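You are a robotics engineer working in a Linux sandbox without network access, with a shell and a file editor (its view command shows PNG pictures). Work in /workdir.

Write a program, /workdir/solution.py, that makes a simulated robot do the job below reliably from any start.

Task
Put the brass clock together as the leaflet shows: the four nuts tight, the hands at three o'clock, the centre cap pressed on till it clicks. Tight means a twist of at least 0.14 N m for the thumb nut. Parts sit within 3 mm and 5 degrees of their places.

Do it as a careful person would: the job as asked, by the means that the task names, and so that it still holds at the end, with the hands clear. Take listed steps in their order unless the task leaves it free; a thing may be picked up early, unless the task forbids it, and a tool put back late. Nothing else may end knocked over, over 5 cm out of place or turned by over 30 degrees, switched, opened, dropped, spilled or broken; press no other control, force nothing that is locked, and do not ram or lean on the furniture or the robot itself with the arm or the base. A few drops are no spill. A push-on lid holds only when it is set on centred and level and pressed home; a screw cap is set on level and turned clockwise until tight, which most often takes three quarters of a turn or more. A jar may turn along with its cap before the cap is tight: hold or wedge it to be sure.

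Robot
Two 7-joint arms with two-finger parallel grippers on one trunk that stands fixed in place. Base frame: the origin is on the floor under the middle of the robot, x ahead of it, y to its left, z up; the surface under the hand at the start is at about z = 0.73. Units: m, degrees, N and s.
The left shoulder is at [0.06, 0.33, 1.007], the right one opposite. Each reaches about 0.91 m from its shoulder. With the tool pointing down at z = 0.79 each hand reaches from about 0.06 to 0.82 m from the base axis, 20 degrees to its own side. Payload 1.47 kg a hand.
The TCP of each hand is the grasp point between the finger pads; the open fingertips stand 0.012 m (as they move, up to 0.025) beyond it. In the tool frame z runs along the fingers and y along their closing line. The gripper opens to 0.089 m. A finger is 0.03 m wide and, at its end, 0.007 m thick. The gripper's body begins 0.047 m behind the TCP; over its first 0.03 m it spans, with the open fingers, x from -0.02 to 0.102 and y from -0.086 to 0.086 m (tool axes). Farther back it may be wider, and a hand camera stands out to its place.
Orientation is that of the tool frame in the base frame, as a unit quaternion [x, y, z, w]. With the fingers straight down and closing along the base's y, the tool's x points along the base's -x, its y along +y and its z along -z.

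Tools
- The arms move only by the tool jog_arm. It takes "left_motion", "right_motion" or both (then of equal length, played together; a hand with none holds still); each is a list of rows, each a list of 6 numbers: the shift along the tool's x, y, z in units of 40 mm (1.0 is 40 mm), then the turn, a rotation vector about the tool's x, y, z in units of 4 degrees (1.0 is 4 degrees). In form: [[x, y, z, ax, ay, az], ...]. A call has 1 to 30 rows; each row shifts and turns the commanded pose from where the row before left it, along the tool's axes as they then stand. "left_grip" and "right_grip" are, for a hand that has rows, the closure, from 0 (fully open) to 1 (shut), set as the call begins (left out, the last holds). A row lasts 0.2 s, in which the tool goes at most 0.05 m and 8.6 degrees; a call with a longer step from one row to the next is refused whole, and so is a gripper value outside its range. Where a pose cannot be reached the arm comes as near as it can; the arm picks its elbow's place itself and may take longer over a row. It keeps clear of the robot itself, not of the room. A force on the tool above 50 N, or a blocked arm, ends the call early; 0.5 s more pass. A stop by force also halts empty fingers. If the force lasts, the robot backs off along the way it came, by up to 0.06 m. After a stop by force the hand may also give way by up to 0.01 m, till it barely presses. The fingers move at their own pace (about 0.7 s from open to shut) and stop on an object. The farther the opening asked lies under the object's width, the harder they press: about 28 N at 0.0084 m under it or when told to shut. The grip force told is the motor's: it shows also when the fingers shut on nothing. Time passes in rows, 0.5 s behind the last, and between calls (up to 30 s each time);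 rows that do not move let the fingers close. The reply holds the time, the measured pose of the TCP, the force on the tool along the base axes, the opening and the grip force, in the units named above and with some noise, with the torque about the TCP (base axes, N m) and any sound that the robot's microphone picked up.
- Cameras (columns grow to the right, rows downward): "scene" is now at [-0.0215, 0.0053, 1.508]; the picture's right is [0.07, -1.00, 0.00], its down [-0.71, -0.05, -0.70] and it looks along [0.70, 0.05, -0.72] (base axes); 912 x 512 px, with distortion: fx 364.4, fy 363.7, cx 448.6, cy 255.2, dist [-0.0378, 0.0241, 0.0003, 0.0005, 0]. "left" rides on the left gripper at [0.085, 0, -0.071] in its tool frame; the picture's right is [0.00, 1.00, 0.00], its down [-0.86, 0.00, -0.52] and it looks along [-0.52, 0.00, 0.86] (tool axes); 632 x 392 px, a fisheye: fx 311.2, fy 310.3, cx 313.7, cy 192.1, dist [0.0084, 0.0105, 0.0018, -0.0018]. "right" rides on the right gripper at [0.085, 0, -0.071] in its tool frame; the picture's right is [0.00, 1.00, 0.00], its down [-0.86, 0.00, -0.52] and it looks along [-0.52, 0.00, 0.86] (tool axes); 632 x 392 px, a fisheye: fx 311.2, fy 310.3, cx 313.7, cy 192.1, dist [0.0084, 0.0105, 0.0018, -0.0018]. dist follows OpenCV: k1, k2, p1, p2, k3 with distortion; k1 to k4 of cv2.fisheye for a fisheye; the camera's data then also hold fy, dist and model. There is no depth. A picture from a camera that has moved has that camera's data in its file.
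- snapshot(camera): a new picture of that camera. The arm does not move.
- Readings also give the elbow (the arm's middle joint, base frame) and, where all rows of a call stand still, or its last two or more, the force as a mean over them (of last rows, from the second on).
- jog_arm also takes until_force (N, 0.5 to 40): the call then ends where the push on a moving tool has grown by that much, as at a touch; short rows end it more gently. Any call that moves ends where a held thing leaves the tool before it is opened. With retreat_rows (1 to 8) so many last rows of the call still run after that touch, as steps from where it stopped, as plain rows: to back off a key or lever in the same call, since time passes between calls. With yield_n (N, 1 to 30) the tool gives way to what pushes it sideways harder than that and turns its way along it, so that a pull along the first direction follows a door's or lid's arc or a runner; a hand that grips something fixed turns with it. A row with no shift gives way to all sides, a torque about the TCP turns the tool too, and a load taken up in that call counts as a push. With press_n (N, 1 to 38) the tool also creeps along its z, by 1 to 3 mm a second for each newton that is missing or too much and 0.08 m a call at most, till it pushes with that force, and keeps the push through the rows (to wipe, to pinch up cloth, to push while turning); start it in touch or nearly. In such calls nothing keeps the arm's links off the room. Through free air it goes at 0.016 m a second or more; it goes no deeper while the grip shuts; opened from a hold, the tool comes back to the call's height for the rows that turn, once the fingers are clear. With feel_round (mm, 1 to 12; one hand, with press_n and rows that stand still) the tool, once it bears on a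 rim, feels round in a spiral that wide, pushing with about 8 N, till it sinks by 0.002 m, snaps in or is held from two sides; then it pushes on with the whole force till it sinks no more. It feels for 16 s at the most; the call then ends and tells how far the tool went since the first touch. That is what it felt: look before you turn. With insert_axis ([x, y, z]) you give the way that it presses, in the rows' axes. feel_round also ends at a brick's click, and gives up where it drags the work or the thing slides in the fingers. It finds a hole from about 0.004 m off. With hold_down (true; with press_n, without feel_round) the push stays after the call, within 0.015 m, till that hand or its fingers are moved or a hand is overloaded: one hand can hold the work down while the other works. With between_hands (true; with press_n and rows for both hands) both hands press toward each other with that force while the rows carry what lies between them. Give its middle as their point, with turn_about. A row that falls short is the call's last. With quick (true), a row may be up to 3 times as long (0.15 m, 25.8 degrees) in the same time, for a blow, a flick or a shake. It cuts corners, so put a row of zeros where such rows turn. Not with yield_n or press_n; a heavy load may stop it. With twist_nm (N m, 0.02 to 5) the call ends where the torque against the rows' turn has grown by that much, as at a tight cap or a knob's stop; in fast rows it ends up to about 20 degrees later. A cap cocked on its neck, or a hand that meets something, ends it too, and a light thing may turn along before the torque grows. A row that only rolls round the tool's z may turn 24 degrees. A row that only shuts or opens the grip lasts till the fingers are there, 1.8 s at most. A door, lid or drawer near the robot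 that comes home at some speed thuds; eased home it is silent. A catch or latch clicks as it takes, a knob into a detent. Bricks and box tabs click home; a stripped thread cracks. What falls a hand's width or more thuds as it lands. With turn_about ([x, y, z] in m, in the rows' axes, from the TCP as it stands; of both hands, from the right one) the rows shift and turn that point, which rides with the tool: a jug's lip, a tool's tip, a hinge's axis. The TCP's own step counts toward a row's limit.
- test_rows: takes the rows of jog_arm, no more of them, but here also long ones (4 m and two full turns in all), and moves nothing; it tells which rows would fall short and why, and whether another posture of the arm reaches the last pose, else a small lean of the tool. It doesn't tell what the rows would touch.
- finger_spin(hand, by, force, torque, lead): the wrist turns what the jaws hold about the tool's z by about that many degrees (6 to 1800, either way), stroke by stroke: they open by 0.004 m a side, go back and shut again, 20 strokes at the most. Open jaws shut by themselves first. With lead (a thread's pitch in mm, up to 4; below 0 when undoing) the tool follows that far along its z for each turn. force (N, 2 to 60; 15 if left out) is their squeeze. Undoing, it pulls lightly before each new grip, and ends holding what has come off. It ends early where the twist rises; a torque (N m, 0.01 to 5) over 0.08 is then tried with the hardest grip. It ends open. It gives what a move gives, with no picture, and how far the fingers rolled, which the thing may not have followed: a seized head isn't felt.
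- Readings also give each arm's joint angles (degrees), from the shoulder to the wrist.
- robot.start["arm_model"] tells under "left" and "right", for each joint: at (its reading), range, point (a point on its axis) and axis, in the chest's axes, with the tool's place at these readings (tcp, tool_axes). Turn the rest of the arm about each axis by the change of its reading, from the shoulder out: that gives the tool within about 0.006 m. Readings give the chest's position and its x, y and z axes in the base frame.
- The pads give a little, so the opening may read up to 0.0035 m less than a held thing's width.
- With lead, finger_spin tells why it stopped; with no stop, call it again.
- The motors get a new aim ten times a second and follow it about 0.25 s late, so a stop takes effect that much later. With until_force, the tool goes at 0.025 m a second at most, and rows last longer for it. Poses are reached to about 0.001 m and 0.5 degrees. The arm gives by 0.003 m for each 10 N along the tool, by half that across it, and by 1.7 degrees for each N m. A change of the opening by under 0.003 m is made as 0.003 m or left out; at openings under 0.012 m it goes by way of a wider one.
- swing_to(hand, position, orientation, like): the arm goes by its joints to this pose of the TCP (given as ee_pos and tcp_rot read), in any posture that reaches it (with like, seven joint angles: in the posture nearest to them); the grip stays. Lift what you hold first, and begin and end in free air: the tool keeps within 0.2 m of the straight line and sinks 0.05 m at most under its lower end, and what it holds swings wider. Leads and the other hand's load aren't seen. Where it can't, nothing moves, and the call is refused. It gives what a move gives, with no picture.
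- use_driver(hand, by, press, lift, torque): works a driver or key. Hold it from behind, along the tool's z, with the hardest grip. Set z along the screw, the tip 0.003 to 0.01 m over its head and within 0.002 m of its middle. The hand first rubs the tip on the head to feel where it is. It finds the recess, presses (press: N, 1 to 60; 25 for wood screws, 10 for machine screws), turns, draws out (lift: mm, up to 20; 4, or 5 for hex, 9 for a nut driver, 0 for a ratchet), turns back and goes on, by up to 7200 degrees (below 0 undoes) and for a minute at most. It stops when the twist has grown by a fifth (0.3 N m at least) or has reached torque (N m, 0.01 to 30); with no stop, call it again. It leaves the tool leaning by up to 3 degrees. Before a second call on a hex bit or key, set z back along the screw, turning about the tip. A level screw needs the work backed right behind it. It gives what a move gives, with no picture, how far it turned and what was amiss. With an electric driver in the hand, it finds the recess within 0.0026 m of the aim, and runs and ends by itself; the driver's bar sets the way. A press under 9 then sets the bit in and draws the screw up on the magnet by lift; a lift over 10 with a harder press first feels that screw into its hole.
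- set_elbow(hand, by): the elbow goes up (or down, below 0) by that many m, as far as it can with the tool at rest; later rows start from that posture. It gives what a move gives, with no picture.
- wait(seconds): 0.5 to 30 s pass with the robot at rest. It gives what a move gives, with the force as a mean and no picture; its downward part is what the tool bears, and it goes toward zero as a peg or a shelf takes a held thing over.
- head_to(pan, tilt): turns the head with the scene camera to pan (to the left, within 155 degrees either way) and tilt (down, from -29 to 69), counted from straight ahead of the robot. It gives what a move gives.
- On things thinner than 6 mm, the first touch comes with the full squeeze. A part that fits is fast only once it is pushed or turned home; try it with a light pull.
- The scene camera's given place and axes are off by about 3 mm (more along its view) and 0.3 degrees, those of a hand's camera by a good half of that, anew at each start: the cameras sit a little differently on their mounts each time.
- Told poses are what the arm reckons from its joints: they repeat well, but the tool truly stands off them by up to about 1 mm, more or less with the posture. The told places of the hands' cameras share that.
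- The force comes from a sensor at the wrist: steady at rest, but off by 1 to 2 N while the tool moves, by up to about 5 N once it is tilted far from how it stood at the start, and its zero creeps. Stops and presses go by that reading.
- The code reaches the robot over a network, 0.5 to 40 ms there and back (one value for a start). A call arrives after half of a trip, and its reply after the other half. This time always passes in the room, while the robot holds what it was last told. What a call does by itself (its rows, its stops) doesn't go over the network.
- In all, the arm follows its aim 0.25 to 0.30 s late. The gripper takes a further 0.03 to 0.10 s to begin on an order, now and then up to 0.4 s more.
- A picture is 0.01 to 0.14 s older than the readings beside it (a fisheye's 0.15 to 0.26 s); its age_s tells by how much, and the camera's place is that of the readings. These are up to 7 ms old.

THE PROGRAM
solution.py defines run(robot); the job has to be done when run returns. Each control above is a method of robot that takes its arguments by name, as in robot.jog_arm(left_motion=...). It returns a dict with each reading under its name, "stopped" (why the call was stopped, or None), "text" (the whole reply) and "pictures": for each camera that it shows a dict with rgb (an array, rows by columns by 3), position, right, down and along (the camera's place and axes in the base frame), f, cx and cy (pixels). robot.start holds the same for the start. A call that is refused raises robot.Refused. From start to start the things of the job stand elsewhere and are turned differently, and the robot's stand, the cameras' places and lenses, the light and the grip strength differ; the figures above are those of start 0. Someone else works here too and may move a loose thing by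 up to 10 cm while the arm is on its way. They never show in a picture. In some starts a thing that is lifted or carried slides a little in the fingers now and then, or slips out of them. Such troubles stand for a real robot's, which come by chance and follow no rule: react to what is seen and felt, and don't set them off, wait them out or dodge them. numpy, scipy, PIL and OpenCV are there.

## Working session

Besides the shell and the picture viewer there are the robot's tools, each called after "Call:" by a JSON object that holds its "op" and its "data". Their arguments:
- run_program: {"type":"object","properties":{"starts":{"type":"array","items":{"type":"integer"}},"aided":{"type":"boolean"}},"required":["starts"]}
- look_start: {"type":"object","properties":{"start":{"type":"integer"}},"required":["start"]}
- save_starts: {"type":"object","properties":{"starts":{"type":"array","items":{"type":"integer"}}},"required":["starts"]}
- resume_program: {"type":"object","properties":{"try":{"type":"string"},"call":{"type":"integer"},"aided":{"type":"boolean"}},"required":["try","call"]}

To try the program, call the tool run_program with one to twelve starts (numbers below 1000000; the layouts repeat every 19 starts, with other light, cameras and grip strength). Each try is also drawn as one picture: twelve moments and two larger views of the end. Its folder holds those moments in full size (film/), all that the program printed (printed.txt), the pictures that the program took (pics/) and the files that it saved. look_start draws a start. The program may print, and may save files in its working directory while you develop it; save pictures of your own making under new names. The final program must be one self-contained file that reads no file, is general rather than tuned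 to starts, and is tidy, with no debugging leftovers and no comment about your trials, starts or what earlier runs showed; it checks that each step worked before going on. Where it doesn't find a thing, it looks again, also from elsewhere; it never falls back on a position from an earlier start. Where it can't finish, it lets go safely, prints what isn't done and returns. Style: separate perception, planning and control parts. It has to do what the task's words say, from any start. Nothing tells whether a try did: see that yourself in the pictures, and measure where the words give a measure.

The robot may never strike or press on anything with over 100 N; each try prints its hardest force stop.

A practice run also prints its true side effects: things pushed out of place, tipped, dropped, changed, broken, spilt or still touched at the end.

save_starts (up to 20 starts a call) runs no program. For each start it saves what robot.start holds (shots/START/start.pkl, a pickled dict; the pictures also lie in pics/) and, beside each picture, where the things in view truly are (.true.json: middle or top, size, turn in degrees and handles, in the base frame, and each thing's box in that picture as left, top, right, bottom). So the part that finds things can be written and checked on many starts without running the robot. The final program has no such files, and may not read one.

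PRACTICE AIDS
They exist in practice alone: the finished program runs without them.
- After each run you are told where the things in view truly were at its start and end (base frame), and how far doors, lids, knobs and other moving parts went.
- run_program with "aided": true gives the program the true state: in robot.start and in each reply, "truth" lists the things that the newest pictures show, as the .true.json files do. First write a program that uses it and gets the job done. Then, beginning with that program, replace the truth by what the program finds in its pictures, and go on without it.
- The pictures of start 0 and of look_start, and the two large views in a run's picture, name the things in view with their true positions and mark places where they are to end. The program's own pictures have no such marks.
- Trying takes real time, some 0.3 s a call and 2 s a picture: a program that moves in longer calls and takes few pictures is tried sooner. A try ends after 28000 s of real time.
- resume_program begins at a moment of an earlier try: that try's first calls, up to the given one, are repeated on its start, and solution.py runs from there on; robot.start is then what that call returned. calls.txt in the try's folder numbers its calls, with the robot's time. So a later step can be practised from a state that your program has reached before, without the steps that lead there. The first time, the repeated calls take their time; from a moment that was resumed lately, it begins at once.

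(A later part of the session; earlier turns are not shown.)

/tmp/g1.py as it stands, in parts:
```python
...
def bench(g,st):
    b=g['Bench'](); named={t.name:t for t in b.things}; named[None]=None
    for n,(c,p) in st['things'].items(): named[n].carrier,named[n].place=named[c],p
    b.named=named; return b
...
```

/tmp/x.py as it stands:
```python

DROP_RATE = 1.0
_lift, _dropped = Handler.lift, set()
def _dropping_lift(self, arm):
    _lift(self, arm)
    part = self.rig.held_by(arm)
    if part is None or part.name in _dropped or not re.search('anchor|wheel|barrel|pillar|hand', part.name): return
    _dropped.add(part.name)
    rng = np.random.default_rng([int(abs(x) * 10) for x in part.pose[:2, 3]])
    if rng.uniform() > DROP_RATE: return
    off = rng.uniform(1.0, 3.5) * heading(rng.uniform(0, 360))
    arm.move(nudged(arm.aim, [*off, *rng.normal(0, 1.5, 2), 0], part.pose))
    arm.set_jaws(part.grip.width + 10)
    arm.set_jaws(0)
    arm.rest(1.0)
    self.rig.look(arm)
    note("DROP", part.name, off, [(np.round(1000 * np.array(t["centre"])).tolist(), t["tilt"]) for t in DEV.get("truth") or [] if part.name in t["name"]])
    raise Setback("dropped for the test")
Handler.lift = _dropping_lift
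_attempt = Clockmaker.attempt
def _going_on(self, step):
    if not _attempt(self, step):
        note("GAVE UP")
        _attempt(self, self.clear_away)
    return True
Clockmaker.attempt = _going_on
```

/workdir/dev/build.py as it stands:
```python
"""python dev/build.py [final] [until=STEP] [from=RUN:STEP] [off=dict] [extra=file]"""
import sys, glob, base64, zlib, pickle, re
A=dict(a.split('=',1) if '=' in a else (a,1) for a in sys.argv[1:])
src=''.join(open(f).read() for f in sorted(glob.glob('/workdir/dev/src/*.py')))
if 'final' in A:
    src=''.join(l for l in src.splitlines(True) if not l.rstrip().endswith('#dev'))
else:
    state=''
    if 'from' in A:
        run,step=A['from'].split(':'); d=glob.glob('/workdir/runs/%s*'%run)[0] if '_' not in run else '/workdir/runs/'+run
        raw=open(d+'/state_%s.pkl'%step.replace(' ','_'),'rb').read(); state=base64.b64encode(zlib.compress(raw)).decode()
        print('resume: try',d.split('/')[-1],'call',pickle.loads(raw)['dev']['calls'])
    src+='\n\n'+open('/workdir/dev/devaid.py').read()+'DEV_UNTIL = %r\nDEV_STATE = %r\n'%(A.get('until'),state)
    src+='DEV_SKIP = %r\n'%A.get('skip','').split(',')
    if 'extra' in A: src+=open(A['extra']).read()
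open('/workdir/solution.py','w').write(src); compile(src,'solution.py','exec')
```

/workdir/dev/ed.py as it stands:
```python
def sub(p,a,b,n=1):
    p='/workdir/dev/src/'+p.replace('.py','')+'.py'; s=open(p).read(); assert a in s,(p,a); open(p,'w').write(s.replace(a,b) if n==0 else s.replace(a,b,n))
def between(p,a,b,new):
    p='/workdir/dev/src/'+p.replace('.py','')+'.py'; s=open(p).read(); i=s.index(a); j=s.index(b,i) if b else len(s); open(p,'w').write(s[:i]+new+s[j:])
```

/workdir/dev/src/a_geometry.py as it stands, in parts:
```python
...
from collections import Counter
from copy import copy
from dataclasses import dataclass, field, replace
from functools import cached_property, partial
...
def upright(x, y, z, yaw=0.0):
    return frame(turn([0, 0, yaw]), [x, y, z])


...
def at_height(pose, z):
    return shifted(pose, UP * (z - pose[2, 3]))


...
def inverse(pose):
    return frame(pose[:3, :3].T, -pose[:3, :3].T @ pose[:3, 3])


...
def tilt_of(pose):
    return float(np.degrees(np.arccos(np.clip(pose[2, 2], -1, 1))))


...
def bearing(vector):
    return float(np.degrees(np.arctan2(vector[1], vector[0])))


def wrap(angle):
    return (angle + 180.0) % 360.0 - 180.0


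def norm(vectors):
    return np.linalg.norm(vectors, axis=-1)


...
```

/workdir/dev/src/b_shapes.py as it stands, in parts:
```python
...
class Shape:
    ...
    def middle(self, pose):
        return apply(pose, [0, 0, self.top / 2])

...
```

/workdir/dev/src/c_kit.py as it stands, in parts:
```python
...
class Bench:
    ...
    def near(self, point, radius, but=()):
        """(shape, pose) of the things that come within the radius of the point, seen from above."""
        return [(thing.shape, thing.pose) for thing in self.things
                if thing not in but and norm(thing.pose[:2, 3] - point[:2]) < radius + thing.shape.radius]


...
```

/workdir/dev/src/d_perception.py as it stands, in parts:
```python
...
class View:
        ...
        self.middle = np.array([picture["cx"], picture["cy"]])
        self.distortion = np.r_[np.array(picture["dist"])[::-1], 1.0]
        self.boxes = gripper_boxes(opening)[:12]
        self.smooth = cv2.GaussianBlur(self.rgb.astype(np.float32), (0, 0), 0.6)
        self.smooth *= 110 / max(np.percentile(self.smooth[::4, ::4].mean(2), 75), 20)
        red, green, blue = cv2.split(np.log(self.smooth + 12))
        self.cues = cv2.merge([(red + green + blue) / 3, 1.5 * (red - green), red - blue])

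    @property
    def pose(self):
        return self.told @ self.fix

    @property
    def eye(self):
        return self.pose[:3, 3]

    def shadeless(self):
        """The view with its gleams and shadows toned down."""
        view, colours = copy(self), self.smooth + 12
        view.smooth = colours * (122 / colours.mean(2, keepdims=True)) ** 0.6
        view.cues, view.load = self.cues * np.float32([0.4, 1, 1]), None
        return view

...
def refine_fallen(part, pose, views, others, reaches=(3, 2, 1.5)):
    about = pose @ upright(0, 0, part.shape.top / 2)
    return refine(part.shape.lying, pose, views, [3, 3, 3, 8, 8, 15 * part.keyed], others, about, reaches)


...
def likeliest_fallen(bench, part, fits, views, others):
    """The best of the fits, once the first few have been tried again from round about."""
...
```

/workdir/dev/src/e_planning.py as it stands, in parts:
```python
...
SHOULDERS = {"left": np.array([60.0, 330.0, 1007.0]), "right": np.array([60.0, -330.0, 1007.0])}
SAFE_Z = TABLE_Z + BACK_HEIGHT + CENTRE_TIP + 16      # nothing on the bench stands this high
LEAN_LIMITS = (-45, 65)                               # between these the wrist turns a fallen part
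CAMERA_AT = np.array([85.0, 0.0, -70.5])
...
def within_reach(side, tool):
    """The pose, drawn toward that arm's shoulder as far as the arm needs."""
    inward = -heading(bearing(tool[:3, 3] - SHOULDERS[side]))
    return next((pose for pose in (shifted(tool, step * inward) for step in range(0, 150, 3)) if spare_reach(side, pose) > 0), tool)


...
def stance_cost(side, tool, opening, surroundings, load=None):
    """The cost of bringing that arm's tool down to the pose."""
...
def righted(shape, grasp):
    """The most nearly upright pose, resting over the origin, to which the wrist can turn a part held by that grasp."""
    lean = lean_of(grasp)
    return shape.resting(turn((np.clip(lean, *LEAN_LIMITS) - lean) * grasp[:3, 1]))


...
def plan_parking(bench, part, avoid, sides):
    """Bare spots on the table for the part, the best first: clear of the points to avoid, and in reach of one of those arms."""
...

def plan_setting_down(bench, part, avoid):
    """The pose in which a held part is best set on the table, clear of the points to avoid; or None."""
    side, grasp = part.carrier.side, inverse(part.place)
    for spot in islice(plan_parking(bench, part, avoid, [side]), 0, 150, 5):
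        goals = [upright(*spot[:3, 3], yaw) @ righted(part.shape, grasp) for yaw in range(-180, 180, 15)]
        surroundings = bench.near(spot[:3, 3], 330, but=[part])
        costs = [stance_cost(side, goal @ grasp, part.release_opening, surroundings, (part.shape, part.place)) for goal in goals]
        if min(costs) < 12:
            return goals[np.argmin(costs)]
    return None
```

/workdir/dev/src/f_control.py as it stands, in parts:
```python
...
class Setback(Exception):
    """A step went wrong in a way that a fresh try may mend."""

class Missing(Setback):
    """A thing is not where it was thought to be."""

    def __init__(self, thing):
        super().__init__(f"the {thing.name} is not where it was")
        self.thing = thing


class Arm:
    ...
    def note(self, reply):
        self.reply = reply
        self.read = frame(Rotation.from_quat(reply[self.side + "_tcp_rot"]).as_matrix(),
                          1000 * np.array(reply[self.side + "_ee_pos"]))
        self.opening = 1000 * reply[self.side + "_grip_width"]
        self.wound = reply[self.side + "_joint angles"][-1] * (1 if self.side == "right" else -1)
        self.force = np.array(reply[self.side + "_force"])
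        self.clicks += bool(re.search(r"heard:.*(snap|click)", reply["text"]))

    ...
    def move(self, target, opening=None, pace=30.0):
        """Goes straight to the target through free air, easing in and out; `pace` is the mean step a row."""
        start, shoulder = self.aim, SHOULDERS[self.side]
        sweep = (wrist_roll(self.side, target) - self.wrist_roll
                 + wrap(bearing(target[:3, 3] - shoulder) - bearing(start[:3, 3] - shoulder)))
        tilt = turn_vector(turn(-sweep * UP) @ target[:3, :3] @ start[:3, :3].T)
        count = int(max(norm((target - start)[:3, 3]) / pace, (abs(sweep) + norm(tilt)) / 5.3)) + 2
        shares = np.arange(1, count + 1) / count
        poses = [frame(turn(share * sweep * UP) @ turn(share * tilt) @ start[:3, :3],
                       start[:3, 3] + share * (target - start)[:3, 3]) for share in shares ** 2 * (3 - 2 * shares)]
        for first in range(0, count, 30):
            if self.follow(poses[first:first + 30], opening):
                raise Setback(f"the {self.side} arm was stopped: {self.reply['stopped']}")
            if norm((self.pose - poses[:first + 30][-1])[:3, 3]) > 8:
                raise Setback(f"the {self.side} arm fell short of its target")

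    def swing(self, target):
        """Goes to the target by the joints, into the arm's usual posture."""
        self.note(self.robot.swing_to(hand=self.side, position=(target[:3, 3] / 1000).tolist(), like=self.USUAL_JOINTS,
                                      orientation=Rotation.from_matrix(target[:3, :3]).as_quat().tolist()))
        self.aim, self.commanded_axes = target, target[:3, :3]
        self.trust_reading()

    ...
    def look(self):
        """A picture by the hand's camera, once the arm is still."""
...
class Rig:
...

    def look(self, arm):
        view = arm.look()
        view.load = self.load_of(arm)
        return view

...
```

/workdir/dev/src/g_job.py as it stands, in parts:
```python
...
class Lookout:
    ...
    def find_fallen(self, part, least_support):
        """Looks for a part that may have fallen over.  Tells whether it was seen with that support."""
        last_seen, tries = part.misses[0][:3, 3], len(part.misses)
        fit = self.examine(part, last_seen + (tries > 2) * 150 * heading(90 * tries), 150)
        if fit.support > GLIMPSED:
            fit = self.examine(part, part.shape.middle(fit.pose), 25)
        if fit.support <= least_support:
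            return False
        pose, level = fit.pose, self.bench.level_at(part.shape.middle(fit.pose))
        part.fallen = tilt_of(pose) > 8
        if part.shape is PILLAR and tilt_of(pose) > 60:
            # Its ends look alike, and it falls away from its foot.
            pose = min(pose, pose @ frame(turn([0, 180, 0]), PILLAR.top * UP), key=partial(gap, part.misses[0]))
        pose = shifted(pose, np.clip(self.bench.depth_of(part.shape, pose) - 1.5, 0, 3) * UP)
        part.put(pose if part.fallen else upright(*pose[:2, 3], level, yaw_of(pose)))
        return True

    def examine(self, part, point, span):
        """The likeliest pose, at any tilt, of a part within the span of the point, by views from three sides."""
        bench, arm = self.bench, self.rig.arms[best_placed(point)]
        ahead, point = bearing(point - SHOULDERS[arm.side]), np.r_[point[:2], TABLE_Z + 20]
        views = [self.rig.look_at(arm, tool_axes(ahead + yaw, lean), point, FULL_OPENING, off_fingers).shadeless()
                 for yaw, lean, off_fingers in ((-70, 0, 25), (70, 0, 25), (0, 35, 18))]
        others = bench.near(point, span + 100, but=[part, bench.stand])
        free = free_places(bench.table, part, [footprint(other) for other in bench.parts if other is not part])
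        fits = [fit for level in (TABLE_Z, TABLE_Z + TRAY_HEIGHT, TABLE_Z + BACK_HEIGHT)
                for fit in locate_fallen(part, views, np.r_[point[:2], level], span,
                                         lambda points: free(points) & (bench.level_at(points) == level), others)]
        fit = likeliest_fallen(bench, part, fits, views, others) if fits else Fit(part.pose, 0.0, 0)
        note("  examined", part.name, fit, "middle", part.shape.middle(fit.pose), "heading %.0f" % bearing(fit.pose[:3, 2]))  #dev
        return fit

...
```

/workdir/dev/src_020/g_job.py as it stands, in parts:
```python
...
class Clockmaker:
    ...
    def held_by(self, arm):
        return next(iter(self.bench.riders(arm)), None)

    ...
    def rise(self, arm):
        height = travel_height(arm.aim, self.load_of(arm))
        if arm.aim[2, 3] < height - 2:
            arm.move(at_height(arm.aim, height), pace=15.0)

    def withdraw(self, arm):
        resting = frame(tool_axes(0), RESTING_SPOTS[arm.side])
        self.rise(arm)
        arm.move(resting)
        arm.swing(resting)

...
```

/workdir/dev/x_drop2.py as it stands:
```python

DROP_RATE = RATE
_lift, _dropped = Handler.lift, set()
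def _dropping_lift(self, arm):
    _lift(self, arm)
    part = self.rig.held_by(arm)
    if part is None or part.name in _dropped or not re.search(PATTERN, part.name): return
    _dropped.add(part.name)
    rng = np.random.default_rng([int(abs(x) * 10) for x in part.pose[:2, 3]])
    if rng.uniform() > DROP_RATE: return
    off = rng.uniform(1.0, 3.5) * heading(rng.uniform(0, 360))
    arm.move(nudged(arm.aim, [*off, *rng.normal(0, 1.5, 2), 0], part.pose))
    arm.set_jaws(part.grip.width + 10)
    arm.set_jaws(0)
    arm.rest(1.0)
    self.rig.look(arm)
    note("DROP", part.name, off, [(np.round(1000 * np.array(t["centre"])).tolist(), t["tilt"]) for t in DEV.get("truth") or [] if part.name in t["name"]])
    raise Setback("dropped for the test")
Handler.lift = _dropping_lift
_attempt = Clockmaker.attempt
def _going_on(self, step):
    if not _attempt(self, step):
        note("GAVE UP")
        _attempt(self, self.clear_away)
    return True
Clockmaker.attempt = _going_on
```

```bash
cd /workdir && cat > /tmp/e1.py <<'E'
exec(open('/workdir/dev/ed.py').read())
sub('a_geometry','from copy import copy\n','from contextlib import suppress\nfrom copy import copy\n')
sub('f_control','''class Missing(Setback):''','''class FellShort(Setback):
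    """An arm has not got to where it was sent."""


class Missing(Setback):''')
sub('f_control','''raise Setback(f"the {self.side} arm fell short of its target")''','''raise FellShort(f"the {self.side} arm fell short of its target")''')
sub('f_control','''        self.wound = reply[self.side + "_joint angles"][-1] * (1 if self.side == "right" else -1)
''','''        self.joints = np.array(reply[self.side + "_joint angles"])
        self.wound = self.joints[-1] * (1 if self.side == "right" else -1)
''')
sub('f_control','''    @property
    def mount(self):''','''    @property
    def cramped(self):
        """Whether the arm is twisted far out of its usual posture, or its wrist is bent backward."""
        return np.abs(self.joints[[0, 2, 4]]).max() > 110 or self.joints[5] < -30

    @property
    def mount(self):''')
between('f_control','    def withdraw(self, arm):','    def look(self, arm):','''    def pass_over(self, arm, target, opening=None):
        """Brings the arm over everything to the target: straight, or where that strains it, higher up by its joints."""
        opening, pace = (None, 20.0) if self.held_by(arm) else (opening, 30.0)
        self.rise(arm)
        with suppress(FellShort):
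            arm.move(target, opening, pace)
            if not arm.cramped:
                return
        arm.move(within_reach(arm.side, at_height(arm.aim, SWING_Z)), pace=pace)
        arm.swing(within_reach(arm.side, at_height(target, SWING_Z)))
        note("  SWUNG", arm.side, arm.joints)  #dev
        arm.move(target, opening, pace)

    def withdraw(self, arm):
        resting = self.RESTING[arm.side]
        if norm((arm.aim - resting)[:3, 3]) > 10:
            self.pass_over(arm, resting)
            arm.swing(resting)

    def travel(self, arm, target, opening=None):
        """Brings the arm to the target, with the other arm out of its way."""
        for other in self.arms.values():
            if other is not arm:
                self.withdraw(other)
        self.pass_over(arm, target, opening)

''')
sub('e_planning','''LEAN_LIMITS = ''','''SWING_Z = SAFE_Z + 150                                # from here a move by the joints stays over that
LEAN_LIMITS = ''')
between('e_planning','def plan_setting_down(','','''def plan_setting_down(bench, part, avoid):
    """The pose in which a held part is best set on the table, clear of the points to avoid; or None.

    One that will topple again is to lie across the arm's way, its top a little toward the robot.
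    """
    def cost(goal):
        lie = abs(wrap(bearing(goal[:3, 2]) - bearing(goal[:3, 3] - SHOULDERS[side])))
        return (stance_cost(side, goal @ grasp, part.release_opening, surroundings, (part.shape, part.place))
                + abs(lie - 115) / 6 * (tilt_of(goal) > 5))

    side, grasp = part.carrier.side, inverse(part.place)
    for limit in (9, 30):
        for spot in islice(plan_parking(bench, part, avoid, [side]), 0, 200, 5):
            surroundings = bench.near(spot[:3, 3], 330, but=[part])
            goal = min((upright(*spot[:3, 3], yaw) @ righted(part.shape, grasp) for yaw in range(-180, 180, 15)), key=cost)
            if cost(goal) < limit:
                return goal
    return None
''')
sub('g_job','''part.shape.middle(fit.pose), 25)''','''part.shape.middle(fit.pose), 25, fit.pose)''')
sub('g_job','''def examine(self, part, point, span):''','''def examine(self, part, point, span, *guesses):''')
sub('g_job','''        fit = likeliest_fallen(bench''','''        fits += [refine_fallen(part, guess, views, others) for guess in guesses]
        fit = likeliest_fallen(bench''')
E
python /tmp/e1.py; sed -i 's/fit = likeliest_fallen(bench, part, fits, views, others) if fits else Fit(part.pose, 0.0, 0)/&/' dev/src/g_job.py
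(python /tmp/f8.py 0 > /tmp/o0 2>&1 & python /tmp/f8.py 1 > /tmp/o1 2>&1; wait); cat /tmp/o0 /tmp/o1 | sed 's/grasps.*| \(left\|right\|NONE\)/\1/'
```

```text
(23, 15) large wheel  tilt 135 head   -1 at [647. 230. 765.] grasps    0 t 0.0 0.7 |  left w 9/19 lean -5 -> 65 left 65 roll 9 held 0-10 floor 27.9 | goal (array([587., 500., 744.]), -101) 0.1
(23, 15) pillar 4     tilt  88 head  -91 at [ 631. -249.  751.] grasps    0 t 0.0 0.7 |  right w 15/25 lean 65 -> -23 left 0 roll 81 held 14-27 floor 1.3 | goal (array([ 700., -240.,  730.]), 80) 0.1
(23, 15) pillar 3     tilt  89 head  157 at [ 597. -162.  751.] grasps    0 t 0.0 2.6 |  NONE
(23, 20) escape wheel tilt  42 head   99 at [610. 357. 765.] grasps    0 t 0.0 1.8 |  left w 9/19 lean 35 -> -7 left 0 roll -84 held 18-44 floor 14.8 | goal (array([610., 490., 730.]), -2) 0.0
(23, 20) pillar 1     tilt  86 head -125 at [ 646. -164.  751.] grasps    0 t 0.0 0.8 |  NONE
(23, 27) anchor       tilt 120 head  -31 at [642. 369. 757.] grasps    0 t 0.0 0.6 |  left w 9/19 lean -15 -> 65 left 40 roll -34 held 21-38 floor 1.6 | goal (array([626., 534., 738.]), -95) 0.0
(23, 27) large wheel  tilt  56 head   42 at [735. 343. 765.] grasps    0 t 0.0 0.8 |  left w 9/19 lean 5 -> 61 left 0 roll 40 held 29-44 floor 23.8 | goal (array([720., 520., 730.]), 0) 0.0
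(23, 27) pillar 1     tilt  88 head -138 at [ 634. -107.  751.] grasps    0 t 0.0 0.8 |  right w 15/25 lean 45 -> -43 left 0 roll 22 held 37-45 floor 2.2 | goal (array([ 650., -380.,  730.]), -69) 0.0
(23, 28) anchor       tilt 119 head  176 at [608. 529. 743.] grasps    0 t 0.0 0.6 |  left w 9/19 lean 15 -> -45 left 59 roll -25 held 21-39 floor 1.8 | goal (array([630., 529., 746.]), 71) 0.0
(23, 28) medium wheel tilt 143 head  -20 at [795. 267. 753.] grasps    0 t 0.0 0.8 |  left w 9/19 lean 15 -> 65 left 93 roll -15 held 0-13 floor 27.0 | goal (array([679., 529., 755.]), -79) 0.1
(23, 28) pillar 4     tilt  89 head -111 at [ 652. -260.  751.] grasps    0 t 0.0 0.6 |  right w 15/25 lean 65 -> -24 left 0 roll 64 held 18-30 floor 1.7 | goal (array([ 710., -380.,  730.]), 78) 0.0
(23, 28) pillar 3     tilt  89 head -122 at [ 639. -210.  751.] grasps    0 t 0.0 0.7 |  right w 15/25 lean 55 -> -34 left 0 roll 47 held 17-28 floor 1.8 | goal (array([ 640., -390.,  730.]), -67) 0.1
(23, 15) barrel       tilt 127 head  -86 at [760. 448. 752.] grasps    0 t 0.0 1.3 |  left w 59/69 lean -35 -> 65 left 27 roll -95 held 1-30 floor 4.3 | goal (array([725., 519., 740.]), -78) 0.0
(23, 15) medium wheel tilt 142 head  -48 at [664. 141. 751.] grasps    0 t 0.0 0.7 |  left w 9/19 lean -5 -> 65 left 72 roll -31 held 0-13 floor 26.6 | goal (array([588., 521., 743.]), -106) 0.2
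(23, 15) pillar 1     tilt  85 head  111 at [628. -57. 751.] grasps    0 t 0.0 7.2 |  right w 15/25 lean -5 -> 65 left 15 roll 82 held 37-45 floor 1.2 | goal (array([ 710., -166.,  732.]), 78) 0.0
(23, 20) anchor       tilt 101 head  -13 at [612. 490. 742.] grasps    0 t 0.0 0.6 |  left w 9/19 lean -15 -> 65 left 21 roll -29 held 22-44 floor 1.7 | goal (array([589., 518., 732.]), -105) 0.0
(23, 20) medium wheel tilt  59 head   18 at [720. 246. 760.] grasps    0 t 0.0 0.7 |  left w 9/19 lean 5 -> 64 left 0 roll 24 held 37-44 floor 22.4 | goal (array([680., 150., 730.]), 0) 0.0
(23, 27) barrel       tilt  25 head   90 at [716. 461. 767.] grasps    0 t 0.0 1.1 |  left w 9/19 lean -5 -> 20 left 0 roll 78 held 26-44 floor 37.7 | goal (array([720., 520., 730.]), 6) 0.0
(23, 27) medium wheel tilt  59 head   18 at [657. 165. 747.] grasps    0 t 0.0 0.7 |  left w 9/19 lean -5 -> 54 left 0 roll 32 held 37-44 floor 21.0 | goal (array([630., 160., 730.]), 6) 0.0
(23, 27) pillar 4     tilt  95 head -101 at [ 727. -213.  737.] grasps    0 t 0.0 0.7 |  right w 15/25 lean -5 -> 65 left 25 roll -110 held 21-45 floor 1.5 | goal (array([ 708., -390.,  733.]), 81) 0.0
(23, 27) pillar 3     tilt  71 head -143 at [ 698. -187.  744.] grasps    0 t 0.0 1.4 |  right w 15/25 lean 45 -> -26 left 0 roll 25 held 14-30 floor 5.8 | goal (array([ 710., -380.,  730.]), -85) 0.0
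(23, 28) escape wheel tilt  40 head  134 at [604. 302. 765.] grasps    0 t 0.0 1.3 |  left w 9/19 lean 35 -> -5 left 0 roll -43 held 18-44 floor 14.6 | goal (array([610., 490., 730.]), 2) 0.1
(23, 28) large wheel  tilt  50 head  168 at [620. 288. 763.] grasps    0 t 0.0 0.7 |  left w 9/19 lean 55 -> 5 left 0 roll -8 held 30-44 floor 21.1 | goal (array([620., 500., 730.]), -3) 0.0
(23, 28) hour wheel   tilt 127 head  -96 at [601. 133. 742.] grasps    0 t 0.0 0.7 |  NONE
(23, 28) pillar 1     tilt  95 head  158 at [ 731. -138.  737.] grasps    0 t 0.0 0.5 |  right w 15/25 lean 15 -> -45 left 35 roll -38 held 18-41 floor 1.2 | goal (array([ 690., -403.,  734.]), -85) 0.1
```

```bash
cd /workdir && mk(){ sed "s/= RATE/= $1/; s/PATTERN/'$2'/" dev/x_drop2.py > /tmp/x.py; }; mk 1.0 'anchor|wheel|barrel|pillar|hand'; python dev/build.py until=pillar_3 extra=/tmp/x.py
```

```text
(no output)
```

Call:
{"op": "run_program", "data": {"starts": [29,31], "aided": true}}

```text
start 29: the program ran to its end; ended at 2731 s after 1436 calls; force stops 0; side effects: none; picture: runs/025_start29/film.png
truly, at the start (base frame, m): clock back plate middle [0.735, 0.058, 0.783], turned -106.0 degrees; spring barrel middle [0.831, 0.396, 0.767], turned -122.0 degrees; escape wheel middle [0.704, 0.369, 0.767], turned -122.0 degrees; clock anchor middle [0.751, 0.443, 0.767], turned -122.0 degrees; large clock wheel middle [0.781, 0.315, 0.767], turned -122.0 degrees; medium clock wheel middle [0.735, 0.243, 0.767], turned -122.0 degrees; hour wheel middle [0.662, 0.301, 0.752], turned -122.0 degrees; clock pillar middle [0.653, -0.142, 0.767], turned -94.0 degrees; clock pillar middle [0.651, -0.187, 0.767], turned -94.0 degrees; clock pillar middle [0.648, -0.232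, 0.767], turned -94.0 degrees; clock pillar middle [0.645, -0.277, 0.767], turned -94.0 degrees; hour hand middle [0.622, -0.325, 0.748], turned -94.0 degrees; minute hand middle [0.626, -0.366, 0.748], turned -94.0 degrees; clock front plate middle [0.789, -0.124, 0.752], turned -92.0 degrees; clock dial middle [0.762, -0.296, 0.739], turned -77.0 degrees; thumb nut middle [0.595, -0.139, 0.75], turned -94.0 degrees
truly, at the end (base frame, m): clock back plate middle [0.624, 0.003, 0.783], turned -87.0 degrees; spring barrel middle [0.831, 0.396, 0.767], turned -122.0 degrees; escape wheel middle [0.58, 0.361, 0.753], turned -111.0 degrees; clock anchor middle [0.657, 0.024, 0.769], turned -103.0 degrees; large clock wheel middle [0.781, 0.315, 0.767], turned -122.0 degrees; medium clock wheel middle [0.735, 0.244, 0.767], turned -122.0 degrees; hour wheel middle [0.662, 0.301, 0.752], turned -122.0 degrees; clock pillar middle [0.596, -0.428, 0.737], turned 76.0 degrees; clock pillar middle [0.681, -0.052, 0.769], turned -140.0 degrees; clock pillar middle [0.551, 0.058, 0.769], turned -3.0 degrees; clock pillar middle [0.645, -0.277, 0.767], turned -94.0 degrees; hour hand middle [0.622, -0.325, 0.748], turned -94.0 degrees; minute hand middle [0.626, -0.366, 0.748], turned -94.0 degrees; clock front plate middle [0.789, -0.124, 0.752], turned -92.0 degrees; clock dial middle [0.763, -0.295, 0.739], turned -77.0 degrees; thumb nut middle [0.595, -0.139, 0.75], turned -94.0 degrees
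here; nothing moved
Setback: it found no way there; nothing moved
Setback: it found no way there; nothing moved
Setback: it found no way there; nothing moved
Setback: it found no way there; nothing moved
Setback: no arm can carry the large wheel
Setback: no arm can carry the large wheel
Setback: no arm can carry the large wheel
Setback: no arm can carry the large wheel
Setback: no arm can carry the large wheel
Setback: no arm can carry the large wheel
Setback: no arm can carry the large wheel
Setback: no arm can carry the large wheel
Setback: no arm can carry the large wheel
Setback: it found no way there; nothing moved
Setback: it found no way there; nothing moved
Setback: it found no way there; nothing moved
Setback: it found no way there; nothing moved
Setback: it found no way there; nothing moved
Setback: it found no way there; nothing moved
Setback: it found no way there; nothing moved
Setback: it found no way there; nothing moved
Setback: it found no way there; nothing moved
Setback: it found no way there; nothing moved
Setback: it found no way there; nothing moved
Setback: no arm can carry the medium wheel
Setback: no arm can carry the medium wheel
Setback: no arm can carry the medium wheel
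Setback: no arm can carry the medium wheel
Setback: no arm can carry the medium wheel
Setback: no arm can carry the medium wheel
Setback: no arm can carry the medium wheel
Setback: no arm can carry the medium wheel
Setback: no arm can carry the medium wheel
Setback: it found no way there; nothing moved
Setback: it found no way there; nothing moved
Setback: it found no way there; nothing moved
Setback: it found no way there; nothing moved
Setback: it found no way there; nothing moved
Setback: it found no way there; nothing moved
Setback: it found no way there; nothing moved
Setback: it found no way there; nothing moved
Setback: it found no way there; nothing moved
Setback: it found no way there; nothing moved
Setback: dropped for the test
Setback: the pillar 1 is not where it was
Setback: the pillar 1 is not where it was
Setback: it found no way there; nothing moved
Setback: what the right hand held has slipped out
Setback: it found no way there; nothing moved
Setback: it found no way there; nothing moved
Setback: it found no way there; nothing moved
Setback: it found no way there; nothing moved
Setback: it found no way there; nothing moved
Setback: dropped for the test
Setback: the pillar 2 is not where it was
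Setback: dropped for the test
The clock is together.

start 31: the program ran to its end; ended at 2295 s after 1101 calls; force stops 0; side effects: skel anchor on the floor; picture: runs/025_start31/film.png
truly, at the start (base frame, m): clock back plate middle [0.799, 0.042, 0.783], turned -76.0 degrees; spring barrel middle [0.719, 0.403, 0.767], turned -86.0 degrees; escape wheel middle [0.633, 0.306, 0.767], turned -86.0 degrees; clock anchor middle [0.627, 0.393, 0.767], turned -86.0 degrees; large clock wheel middle [0.726, 0.308, 0.767], turned -86.0 degrees; medium clock wheel middle [0.732, 0.223, 0.767], turned -86.0 degrees; hour wheel middle [0.639, 0.227, 0.752], turned -86.0 degrees; clock pillar middle [0.645, -0.084, 0.767], turned -89.0 degrees; clock pillar middle [0.646, -0.129, 0.767], turned -89.0 degrees; clock pillar middle [0.646, -0.174, 0.767], turned -89.0 degrees; clock pillar middle [0.647, -0.219, 0.767], turned -89.0 degrees; hour hand middle [0.628, -0.269, 0.748], turned -89.0 degrees; minute hand middle [0.635, -0.309, 0.748], turned -89.0 degrees; clock front plate middle [0.776, -0.145, 0.752], turned -86.0 degrees; clock dial middle [0.859, -0.295, 0.739], turned -84.0 degrees; thumb nut middle [0.587, -0.085, 0.75], turned -89.0 degrees
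truly, at the end (base frame, m): clock back plate middle [0.607, 0.031, 0.783], turned -90.0 degrees; spring barrel middle [0.568, 0.049, 0.769], turned -135.0 degrees; escape wheel middle [0.633, 0.022, 0.769], turned 77.0 degrees; clock anchor middle [0.493, -0.203, 0.01], turned 12.0 degrees; large clock wheel middle [0.599, 0.032, 0.769], turned -114.0 degrees; medium clock wheel middle [0.611, 0.001, 0.769], turned -92.0 degrees; hour wheel middle [0.639, 0.227, 0.752], turned -86.0 degrees; clock pillar middle [0.661, 0.09, 0.769], turned -143.0 degrees; clock pillar middle [0.661, -0.026, 0.769], turned -126.0 degrees; clock pillar middle [0.537, 0.09, 0.769], turned 23.0 degrees; clock pillar middle [0.647, -0.219, 0.767], turned -89.0 degrees; hour hand middle [0.628, -0.268, 0.748], turned -89.0 degrees; minute hand middle [0.635, -0.309, 0.748], turned -89.0 degrees; clock front plate middle [0.776, -0.145, 0.752], turned -86.0 degrees; clock dial middle [0.859, -0.295, 0.739], turned -84.0 degrees; thumb nut middle [0.587, -0.085, 0.75], turned -89.0 degrees
Setback: dropped for the test
Setback: the anchor is not where it was
Setback: the anchor is not where it was
Setback: no arm can carry the anchor
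Setback: no arm can carry the anchor
Setback: no arm can carry the anchor
Setback: no arm can carry the anchor
Setback: no arm can carry the anchor
Setback: no arm can carry the anchor
Setback: no arm can carry the anchor
Setback: dropped for the test
Setback: the right arm fell short of its target
Setback: the escape wheel is not where it was
Setback: dropped for the test
Setback: the barrel is not where it was
Setback: the large wheel is not where it was
Setback: dropped for the test
Setback: dropped for the test
Setback: dropped for the test
Setback: dropped for the test
Setback: dropped for the test
The clock is together.
```

```bash
cd /workdir; F='hold |clock \(|in hand|sink 3|seated|find '; sed -n '/calibrate the right/,$p' runs/025_start29/notes.txt | grep -vE "$F" | cut -c1-170 | awk '{k=$0; sub(/^c[0-9]+ v[0-9]+ /,"",k); if (k!=p && k!=pp) print; pp=p; p=k}'
```

```text
c79 v12 == done calibrate the right camera t=141
c84 v13 take anchor left yaw -32 lean 0 (752.08 445.49 743.94 yaw -122.37) s0.91 n176 [3.89 1.95 -0.06]
c92 v14   gripped w 9.9 off [-0.36 0.38 0.31] F [0.20 -0.20 0.20] (752.04 445.47 743.96 yaw -121.68) s0.92 n84 moved [-0.04 -0.02 -0.04]
c96 v14   SOUND heard: thud
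c100 v15 DROP anchor [0.60 -2.58 0.00] [([615.0, 548.0, 743.0], 120)]
c100 v15 SETBACK dropped for the test
c101 v15 LOST anchor (750.34 446.19 851.77 yaw -121.68 tilt 0.9)
c129 v23   examined anchor (822.26 450.06 761.45 yaw -6.92 tilt 108.9) s0.27 n493 middle [810.97 432.08 754.17] heading -122
c132 v24 take anchor left yaw -46 lean 15 (751.77 445.46 744.00 yaw -122.37) s0.03 n176 [-0.31 -0.04 0.00]
c132 v24 SETBACK the anchor is not where it was
c159 v31   examined anchor (820.54 432.64 743.20 yaw -70.06 tilt 6.6) s0.25 n422 middle [818.25 431.45 765.50] heading -152
c162 v32 take anchor left yaw -46 lean 15 (752.05 445.34 744.00 yaw -122.37) s0.02 n176 [-0.03 -0.15 -0.00]
c162 v32 SETBACK the anchor is not where it was
c189 v39   examined anchor (810.91 432.66 774.26 yaw -143.42 tilt 129.1) s0.27 n303 middle [801.60 417.94 760.09] heading -122
c192 v40 take anchor left yaw -46 lean 15 (750.65 443.91 744.00 yaw -122.37) s0.06 n175 [-1.43 -1.58 -0.00]
c192 v40 SETBACK the anchor is not where it was
c213 v44 SETBACK it found no way there; nothing moved
c218 v45 take anchor left yaw -46 lean 15 (750.86 443.15 744.00 yaw -122.36) s0.07 n175 [-1.22 -2.34 -0.00]
c218 v45 SETBACK the anchor is not where it was
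c245 v52   examined anchor (604.99 563.64 756.15 yaw -57.85 tilt 120.2) s0.64 n472 middle [615.43 547.29 744.87] heading -57
c254 v55   examined anchor (605.24 563.37 755.84 yaw -57.51 tilt 119.0) s0.67 n497 middle [616.04 546.97 744.96] heading -57
c257 v56 take anchor left yaw -57 lean -15 (604.89 563.43 755.85 yaw -57.97 tilt 119.0) s0.65 n172 [-0.35 0.06 0.01]
c265 v57   gripped w 9.9 off [-1.30 0.06 0.18] F [-0.40 -0.20 -0.20] (604.89 563.17 755.90 yaw -57.44 tilt 119.0) s0.85 n39 moved [-0.00 -0.26 0.06]
c265 v57 park (599.68 494.05 737.87 yaw -89.64 tilt 38.7)
c270 v57   set down [0.73 -0.73 0.20] [-0.40 -0.30 0.50] lean 65 (599.68 494.05 737.87 yaw -89.64 tilt 38.7)
c273 v57 SETBACK the anchor is not where it was
c300 v63   SWUNG left [27.90 -30.80 -44.90 145.50 -45.80 27.70 33.10]
c303 v64   examined anchor (600.20 493.32 732.32 yaw -91.52 tilt 27.3) s0.71 n509 middle [600.01 483.02 752.27] heading -91
c306 v64   SWUNG left [-37.90 19.20 27.50 88.80 -9.10 74.20 -63.20]
c315 v67   examined anchor (600.15 493.16 732.18 yaw -91.15 tilt 27.3) s0.71 n520 middle [600.01 482.85 752.13] heading -91
c318 v68 take anchor left yaw 89 lean 25 (600.51 492.85 732.17 yaw -92.29 tilt 27.3) s0.61 n179 [0.37 -0.30 -0.02]
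c326 v69   gripped w 9.9 off [0.13 -0.18 -0.18] F [-0.40 -0.70 -0.20] (599.80 492.93 732.16 yaw -91.04 tilt 27.3) s0.76 n41 moved [-0.71 0.07 -0.02]
c326 v69 park (600.00 490.00 730.00 yaw -165.00)
c331 v69   set down [0.77 -0.76 0.03] [-0.50 -0.60 -0.40] lean -2 (600.00 490.00 730.00 yaw -165.00)
c337 v70 take anchor left yaw -75 lean 0 (600.50 490.02 729.97 yaw -166.94) s0.70 n175 [0.50 0.02 -0.03]
c345 v71   gripped w 9.9 off [-0.38 -0.21 0.56] F [-0.60 -0.80 -0.60] (601.05 489.66 730.01 yaw -165.07) s0.89 n87 moved [0.55 -0.35 0.01]
c363 v74 == done put on the anchor t=804
c366 v75 take escape wheel left yaw -2 lean 0 (704.00 369.17 743.97 yaw -32.03) s0.74 n101 [1.79 -0.87 -0.03]
c374 v76   gripped w 9.6 off [-0.35 -0.24 0.01] F [-0.50 -0.50 -0.70] (704.35 369.58 743.95 yaw -32.03) s0.80 n65 moved [0.36 0.41 -0.05]
c378 v76   SOUND heard: thud
c382 v77 DROP escape wheel [1.74 -1.13 0.00] [([608.0, 362.0, 742.0], 109)]
c382 v77 SETBACK dropped for the test
c383 v77 LOST escape wheel (705.24 367.52 852.29 yaw -32.00 tilt 2.6)
c405 v82   SWUNG left [-20.10 42.20 32.90 56.00 -21.60 87.10 -59.90]
c414 v85   examined escape wheel (586.25 361.04 748.53 yaw 6.34 tilt 111.0) s0.59 n377 middle [607.19 361.84 740.47] heading 2
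c423 v88   examined escape wheel (587.23 360.82 747.31 yaw 5.68 tilt 107.8) s0.57 n350 middle [608.55 362.32 740.45] heading 4
c426 v89 take escape wheel left yaw 4 lean -15 (586.76 360.50 748.47 yaw 5.70 tilt 107.8) s0.54 n109 [-0.47 -0.32 0.01]
c434 v90   gripped w 9.6 off [-0.00 -0.08 -0.07] F [-0.60 -1.00 -0.20] (587.64 360.94 748.46 yaw 6.09 tilt 107.8) s0.63 n38 moved [0.89 0.44 -0.00]
c434 v90 park (582.90 440.06 732.12 yaw -104.87 tilt 27.8)
c440 v90   set down [1.48 0.33 0.84] [-0.70 -1.30 -0.20] lean 65 (582.90 440.06 732.12 yaw -104.87 tilt 27.8)
c443 v90 SETBACK the escape wheel is not where it was
c470 v96   SWUNG left [29.00 -37.60 -40.90 150.10 -48.20 31.20 34.50]
c473 v97   examined escape wheel (583.65 441.06 733.69 yaw -109.72 tilt 41.7) s0.62 n397 middle [578.94 426.89 750.45] heading -108
c476 v97   SWUNG left [-41.90 12.70 35.70 98.20 -7.70 71.60 -64.00]
c485 v100   examined escape wheel (583.72 440.81 733.59 yaw -109.97 tilt 41.8) s0.66 n400 middle [578.76 426.71 750.34] heading -109
c488 v101 take escape wheel left yaw 71 lean 35 (583.96 440.46 733.59 yaw -108.82 tilt 41.7) s0.69 n132 [0.24 -0.36 -0.00]
c496 v102   gripped w 9.6 off [0.66 0.03 -0.13] F [0.30 -1.00 -0.50] (584.06 441.32 733.59 yaw -109.05 tilt 41.7) s0.62 n37 moved [0.10 0.86 -0.00]
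c496 v102 park (610.00 500.00 730.00 yaw -165.00)
c501 v102 SETBACK it found no way there; nothing moved
c536 v102 GAVE UP
c538 v102 park (610.00 500.00 730.00 yaw -165.00)
c541 v102 SETBACK it found no way there; nothing moved
c609 v102 SETBACK no arm can carry the barrel
c625 v102 GAVE UP
c627 v102 park (670.00 480.00 730.00 yaw -165.00)
c630 v102 SETBACK it found no way there; nothing moved
c634 v102 park (660.00 480.00 730.00 yaw -165.00)
c698 v102 SETBACK no arm can carry the large wheel
c714 v102 GAVE UP
c716 v102 park (660.00 190.00 730.00 yaw 165.00)
c719 v102 SETBACK it found no way there; nothing moved
c787 v102 SETBACK no arm can carry the medium wheel
c803 v102 GAVE UP
c805 v102 park (660.00 190.00 730.00 yaw 165.00)
c808 v102 SETBACK it found no way there; nothing moved
c876 v103 take pillar 1 right yaw 11 lean 12 (653.50 -142.85 744.00 yaw -3.68) s1.00 n60 [-0.47 -1.82 -0.00]
c884 v104   gripped w 15.2 off [0.16 -0.04 -0.20] F [-0.10 -0.20 0.00] (653.95 -142.68 743.98 yaw -3.68) s0.78 n59 moved [0.45 0.17 -0.02]
c888 v104   SOUND heard: thud
c892 v105 DROP pillar 1 [0.43 -2.26 0.00] []
c892 v105 SETBACK dropped for the test
c894 v105 LOST pillar 1 (654.22 -145.11 851.85 yaw -3.68 tilt 1.5)
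c921 v113   examined pillar 1 (672.26 -188.18 750.80 yaw 112.55 tilt 90.3) s0.85 n246 middle [663.45 -166.99 750.70] heading 113
c930 v116   examined pillar 1 (672.55 -188.10 750.20 yaw 112.95 tilt 89.5) s0.85 n220 middle [663.59 -166.97 750.38] heading 113
c930 v116 park (580.00 360.00 730.00 yaw -180.00)
c935 v116   set down [-0.83 0.74 -5.88] [-0.20 -0.40 0.30] lean -7 (580.00 360.00 730.00 yaw -180.00)
c943 v117 take pillar 1 right yaw -67 lean 5 (654.51 -145.63 750.85 yaw 113.36 tilt 90.5) s0.82 n92 [-0.12 0.21 -0.02]
c951 v118   gripped w 14.7 off [0.41 -0.06 0.31] F [-0.20 -0.20 -0.40] (654.50 -145.68 750.86 yaw 113.01 tilt 90.5) s0.74 n74 moved [-0.01 -0.04 -0.01]
c951 v118 park (706.90 -381.19 733.95 yaw -105.27 tilt 30.4)
c957 v118   set down [0.26 0.16 2.71] [-0.30 -0.30 -0.30] lean 65 (706.90 -381.19 733.95 yaw -105.27 tilt 30.4)
c960 v118 SETBACK the pillar 1 is not where it was
c981 v122   SWUNG right [19.30 48.20 -51.50 53.70 35.80 91.10 55.00]
c990 v125   examined pillar 1 (720.61 -333.71 738.48 yaw -105.26 tilt 92.1) s0.86 n264 middle [714.54 -355.83 737.65] heading -105
c999 v128   examined pillar 1 (720.61 -333.33 737.93 yaw -105.73 tilt 91.5) s0.86 n231 middle [714.42 -355.43 737.35] heading -106
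c1002 v129 take pillar 1 right yaw 74 lean -5 (708.55 -377.63 736.75 yaw -105.15 tilt 88.5) s0.84 n80 [0.32 -0.11 -0.02]
c1010 v130   gripped w 14.7 off [-0.61 0.73 0.34] F [-0.30 -0.10 -0.70] (708.91 -378.24 736.77 yaw -104.34 tilt 88.6) s0.53 n43 moved [0.36 -0.61 0.01]
c1010 v130 park (698.13 -427.04 732.48 yaw -104.70 tilt 18.5)
c1015 v130   set down [-0.13 -0.41 -0.67] [-0.30 -0.30 0.80] lean 65 (698.13 -427.04 732.48 yaw -104.70 tilt 18.5)
c1018 v130 SETBACK the pillar 1 is not where it was
c1039 v134   SWUNG right [16.70 48.60 -54.40 54.60 37.70 91.70 53.80]
c1048 v137   examined pillar 1 (713.39 -377.69 737.61 yaw -107.28 tilt 91.6) s0.86 n279 middle [706.93 -399.71 736.98] heading -106
c1057 v140   examined pillar 1 (713.25 -377.04 737.08 yaw -105.56 tilt 89.5) s0.83 n247 middle [706.89 -399.09 737.28] heading -106
c1060 v141 take pillar 1 right yaw 74 lean -25 (700.80 -421.21 737.48 yaw -106.24 tilt 90.5) s0.84 n97 [0.25 -0.07 -0.01]
c1068 v142   gripped w 12.0 off [-0.53 0.29 -0.37] F [-0.50 -0.40 -0.30] (700.40 -421.53 737.47 yaw -107.36 tilt 90.5) s0.95 n58 moved [-0.39 -0.32 -0.02]
c1068 v142 park (669.81 -450.00 730.07 yaw 179.99 tilt 0.5)
c1074 v142 SETBACK it found no way there; nothing moved
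c1077 v142   SOUND heard: thud
c1077 v142 SETBACK what the right hand held has slipped out
c1079 v142 LOST pillar 1 (668.91 -450.62 857.23 yaw -179.87 tilt 0.7)
c1106 v150   examined pillar 1 (618.45 -433.52 737.13 yaw 164.99 tilt 89.7) s0.90 n231 middle [596.19 -427.93 737.25] heading 166
c1115 v153   examined pillar 1 (574.06 -422.73 738.04 yaw -13.59 tilt 91.9) s0.87 n250 middle [596.31 -428.30 737.29] heading -14
c1118 v153 SETBACK it found no way there; nothing moved
c1138 v153 GAVE UP
c1143 v153   SWUNG right [-4.30 -6.60 0.40 118.40 0.10 68.30 -3.90]
c1148 v154 take pillar 2 right yaw 11 lean -0 (650.90 -187.38 743.97 yaw -3.68) s1.00 n74 [-0.19 -1.45 -0.03]
c1156 v155   gripped w 14.7 off [-0.33 -0.02 0.24] F [-0.60 -0.10 -0.30] (651.42 -187.29 744.04 yaw -3.68) s0.93 n56 moved [0.52 0.09 0.04]
c1160 v155   SOUND heard: thud
c1164 v156 DROP pillar 2 [0.06 -2.85 0.00] []
c1164 v156 SETBACK dropped for the test
c1166 v156 LOST pillar 2 (650.59 -189.42 852.48 yaw -3.67 tilt 1.4)
c1187 v161   SWUNG right [47.90 38.30 -54.80 72.60 30.80 83.90 52.60]
c1196 v164   examined pillar 2 (631.51 -184.18 751.70 yaw -116.83 tilt 92.0) s0.86 n219 middle [621.19 -204.67 750.90] heading -117
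c1205 v167   examined pillar 2 (631.63 -184.55 751.50 yaw -118.07 tilt 91.8) s0.85 n259 middle [621.22 -204.99 750.78] heading -117
c1208 v167   SWUNG right [45.00 53.30 -60.00 48.20 31.40 103.40 119.50]
c1211 v168 take pillar 2 right yaw -117 lean 15 (631.88 -184.33 751.91 yaw -118.22 tilt 91.8) s0.78 n68 [0.25 0.22 -0.01]
c1219 v169   gripped w 14.7 off [0.00 -0.56 0.08] F [-0.60 0.10 -0.50] (631.52 -184.16 751.90 yaw -117.66 tilt 91.8) s0.75 n80 moved [-0.37 0.18 -0.02]
c1219 v169 park (706.39 -394.93 735.25 yaw 75.35 tilt 42.0)
c1225 v169   set down [-1.28 0.58 0.49] [0.10 -0.10 0.20] lean 65 (706.39 -394.93 735.25 yaw 75.35 tilt 42.0)
c1228 v169 SETBACK the pillar 2 is not where it was
c1249 v173   SWUNG right [17.80 49.10 -52.40 52.30 36.70 92.00 54.90]
c1258 v176   examined pillar 2 (704.51 -393.77 737.15 yaw 77.25 tilt 90.0) s0.83 n262 middle [709.57 -371.39 737.14] heading 77
c1267 v179   examined pillar 2 (714.98 -348.62 737.09 yaw -103.70 tilt 89.9) s0.84 n248 middle [709.74 -370.96 737.14] heading -103
c1270 v180 take pillar 2 right yaw 77 lean -25 (704.62 -393.70 737.17 yaw -102.27 tilt 90.1) s0.81 n97 [0.12 -0.40 -0.00]
c1278 v181   gripped w 12.0 off [-0.33 0.04 0.48] F [-0.90 -0.40 -0.70] (704.46 -393.60 737.17 yaw -102.59 tilt 90.1) s0.62 n55 moved [-0.16 0.10 -0.01]
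c1278 v181 park (700.00 -440.00 730.00 yaw -150.00)
c1283 v181   set down [0.43 -0.03 0.02] [-1.10 -1.40 0.20] lean 65 (700.00 -440.00 730.00 yaw -150.00)
c1289 v182 take pillar 2 right yaw -15 lean 0 (700.69 -440.77 730.04 yaw -150.00) s0.96 n74 [0.69 -0.77 0.04]
c1297 v183   gripped w 14.4 off [-0.39 0.46 -0.06] F [-1.10 -0.30 -0.70] (700.59 -441.14 730.09 yaw -150.00) s0.87 n52 moved [-0.10 -0.37 0.09]
c1315 v186 == done put on the pillar 2 t=2506
c1318 v187 take pillar 3 right yaw 11 lean -0 (647.81 -232.42 743.99 yaw -3.68) s0.99 n74 [-0.39 -1.57 -0.01]
c1326 v188   gripped w 15.2 off [-0.13 0.25 -0.17] F [-1.00 -0.40 -0.70] (648.32 -232.44 744.05 yaw -3.68) s0.92 n60 moved [0.51 -0.02 0.05]
c1330 v188   SOUND heard: thud
c1334 v189 DROP pillar 3 [-1.04 0.99 0.00] []
c1334 v189 SETBACK dropped for the test
c1336 v189 LOST pillar 3 (646.82 -230.75 851.98 yaw -3.64 tilt 0.7)
c1357 v194   SWUNG right [35.40 29.20 -37.00 77.60 17.40 78.80 59.40]
c1366 v197   examined pillar 3 (648.04 -225.25 750.70 yaw 141.53 tilt 89.6) s0.87 n210 middle [630.07 -210.97 750.86] heading 142
c1375 v200   examined pillar 3 (647.73 -225.09 750.60 yaw 141.87 tilt 90.3) s0.78 n254 middle [629.68 -210.92 750.47] heading 142
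c1380 v200   SWUNG left [62.70 5.00 -8.20 144.50 25.20 -36.20 -12.90]
c1383 v201 take pillar 3 left yaw -38 lean 65 (646.59 -225.28 750.72 yaw 140.55 tilt 90.3) s0.80 n87 [-1.14 -0.19 -0.03]
c1391 v202   gripped w 12.0 off [-0.06 0.10 -0.77] F [-0.20 -0.10 1.00] (646.02 -225.86 750.76 yaw 139.60 tilt 90.3) s0.53 n40 moved [-0.57 -0.58 0.01]
c1391 v202 park (700.00 110.00 730.00 yaw -75.00)
c1397 v202   set down [0.76 -0.78 -0.35] [-0.80 -0.30 0.00] lean -25 (700.00 110.00 730.00 yaw -75.00)
c1403 v203 take pillar 3 left yaw 0 lean 0 (700.00 109.74 730.00 yaw -75.00) s1.00 n74 [-0.00 -0.26 -0.00]
c1411 v204   gripped w 15.7 off [0.44 -0.49 0.23] F [-0.80 0.00 -0.30] (700.60 110.43 729.99 yaw -75.00) s0.83 n63 moved [0.60 0.69 -0.01]
c1429 v207 == done put on the pillar 3 t=2720
c1434 v207   SWUNG left [-1.70 -6.60 -2.10 118.40 -0.10 68.30 -3.80]
c1436 v207 END []
```

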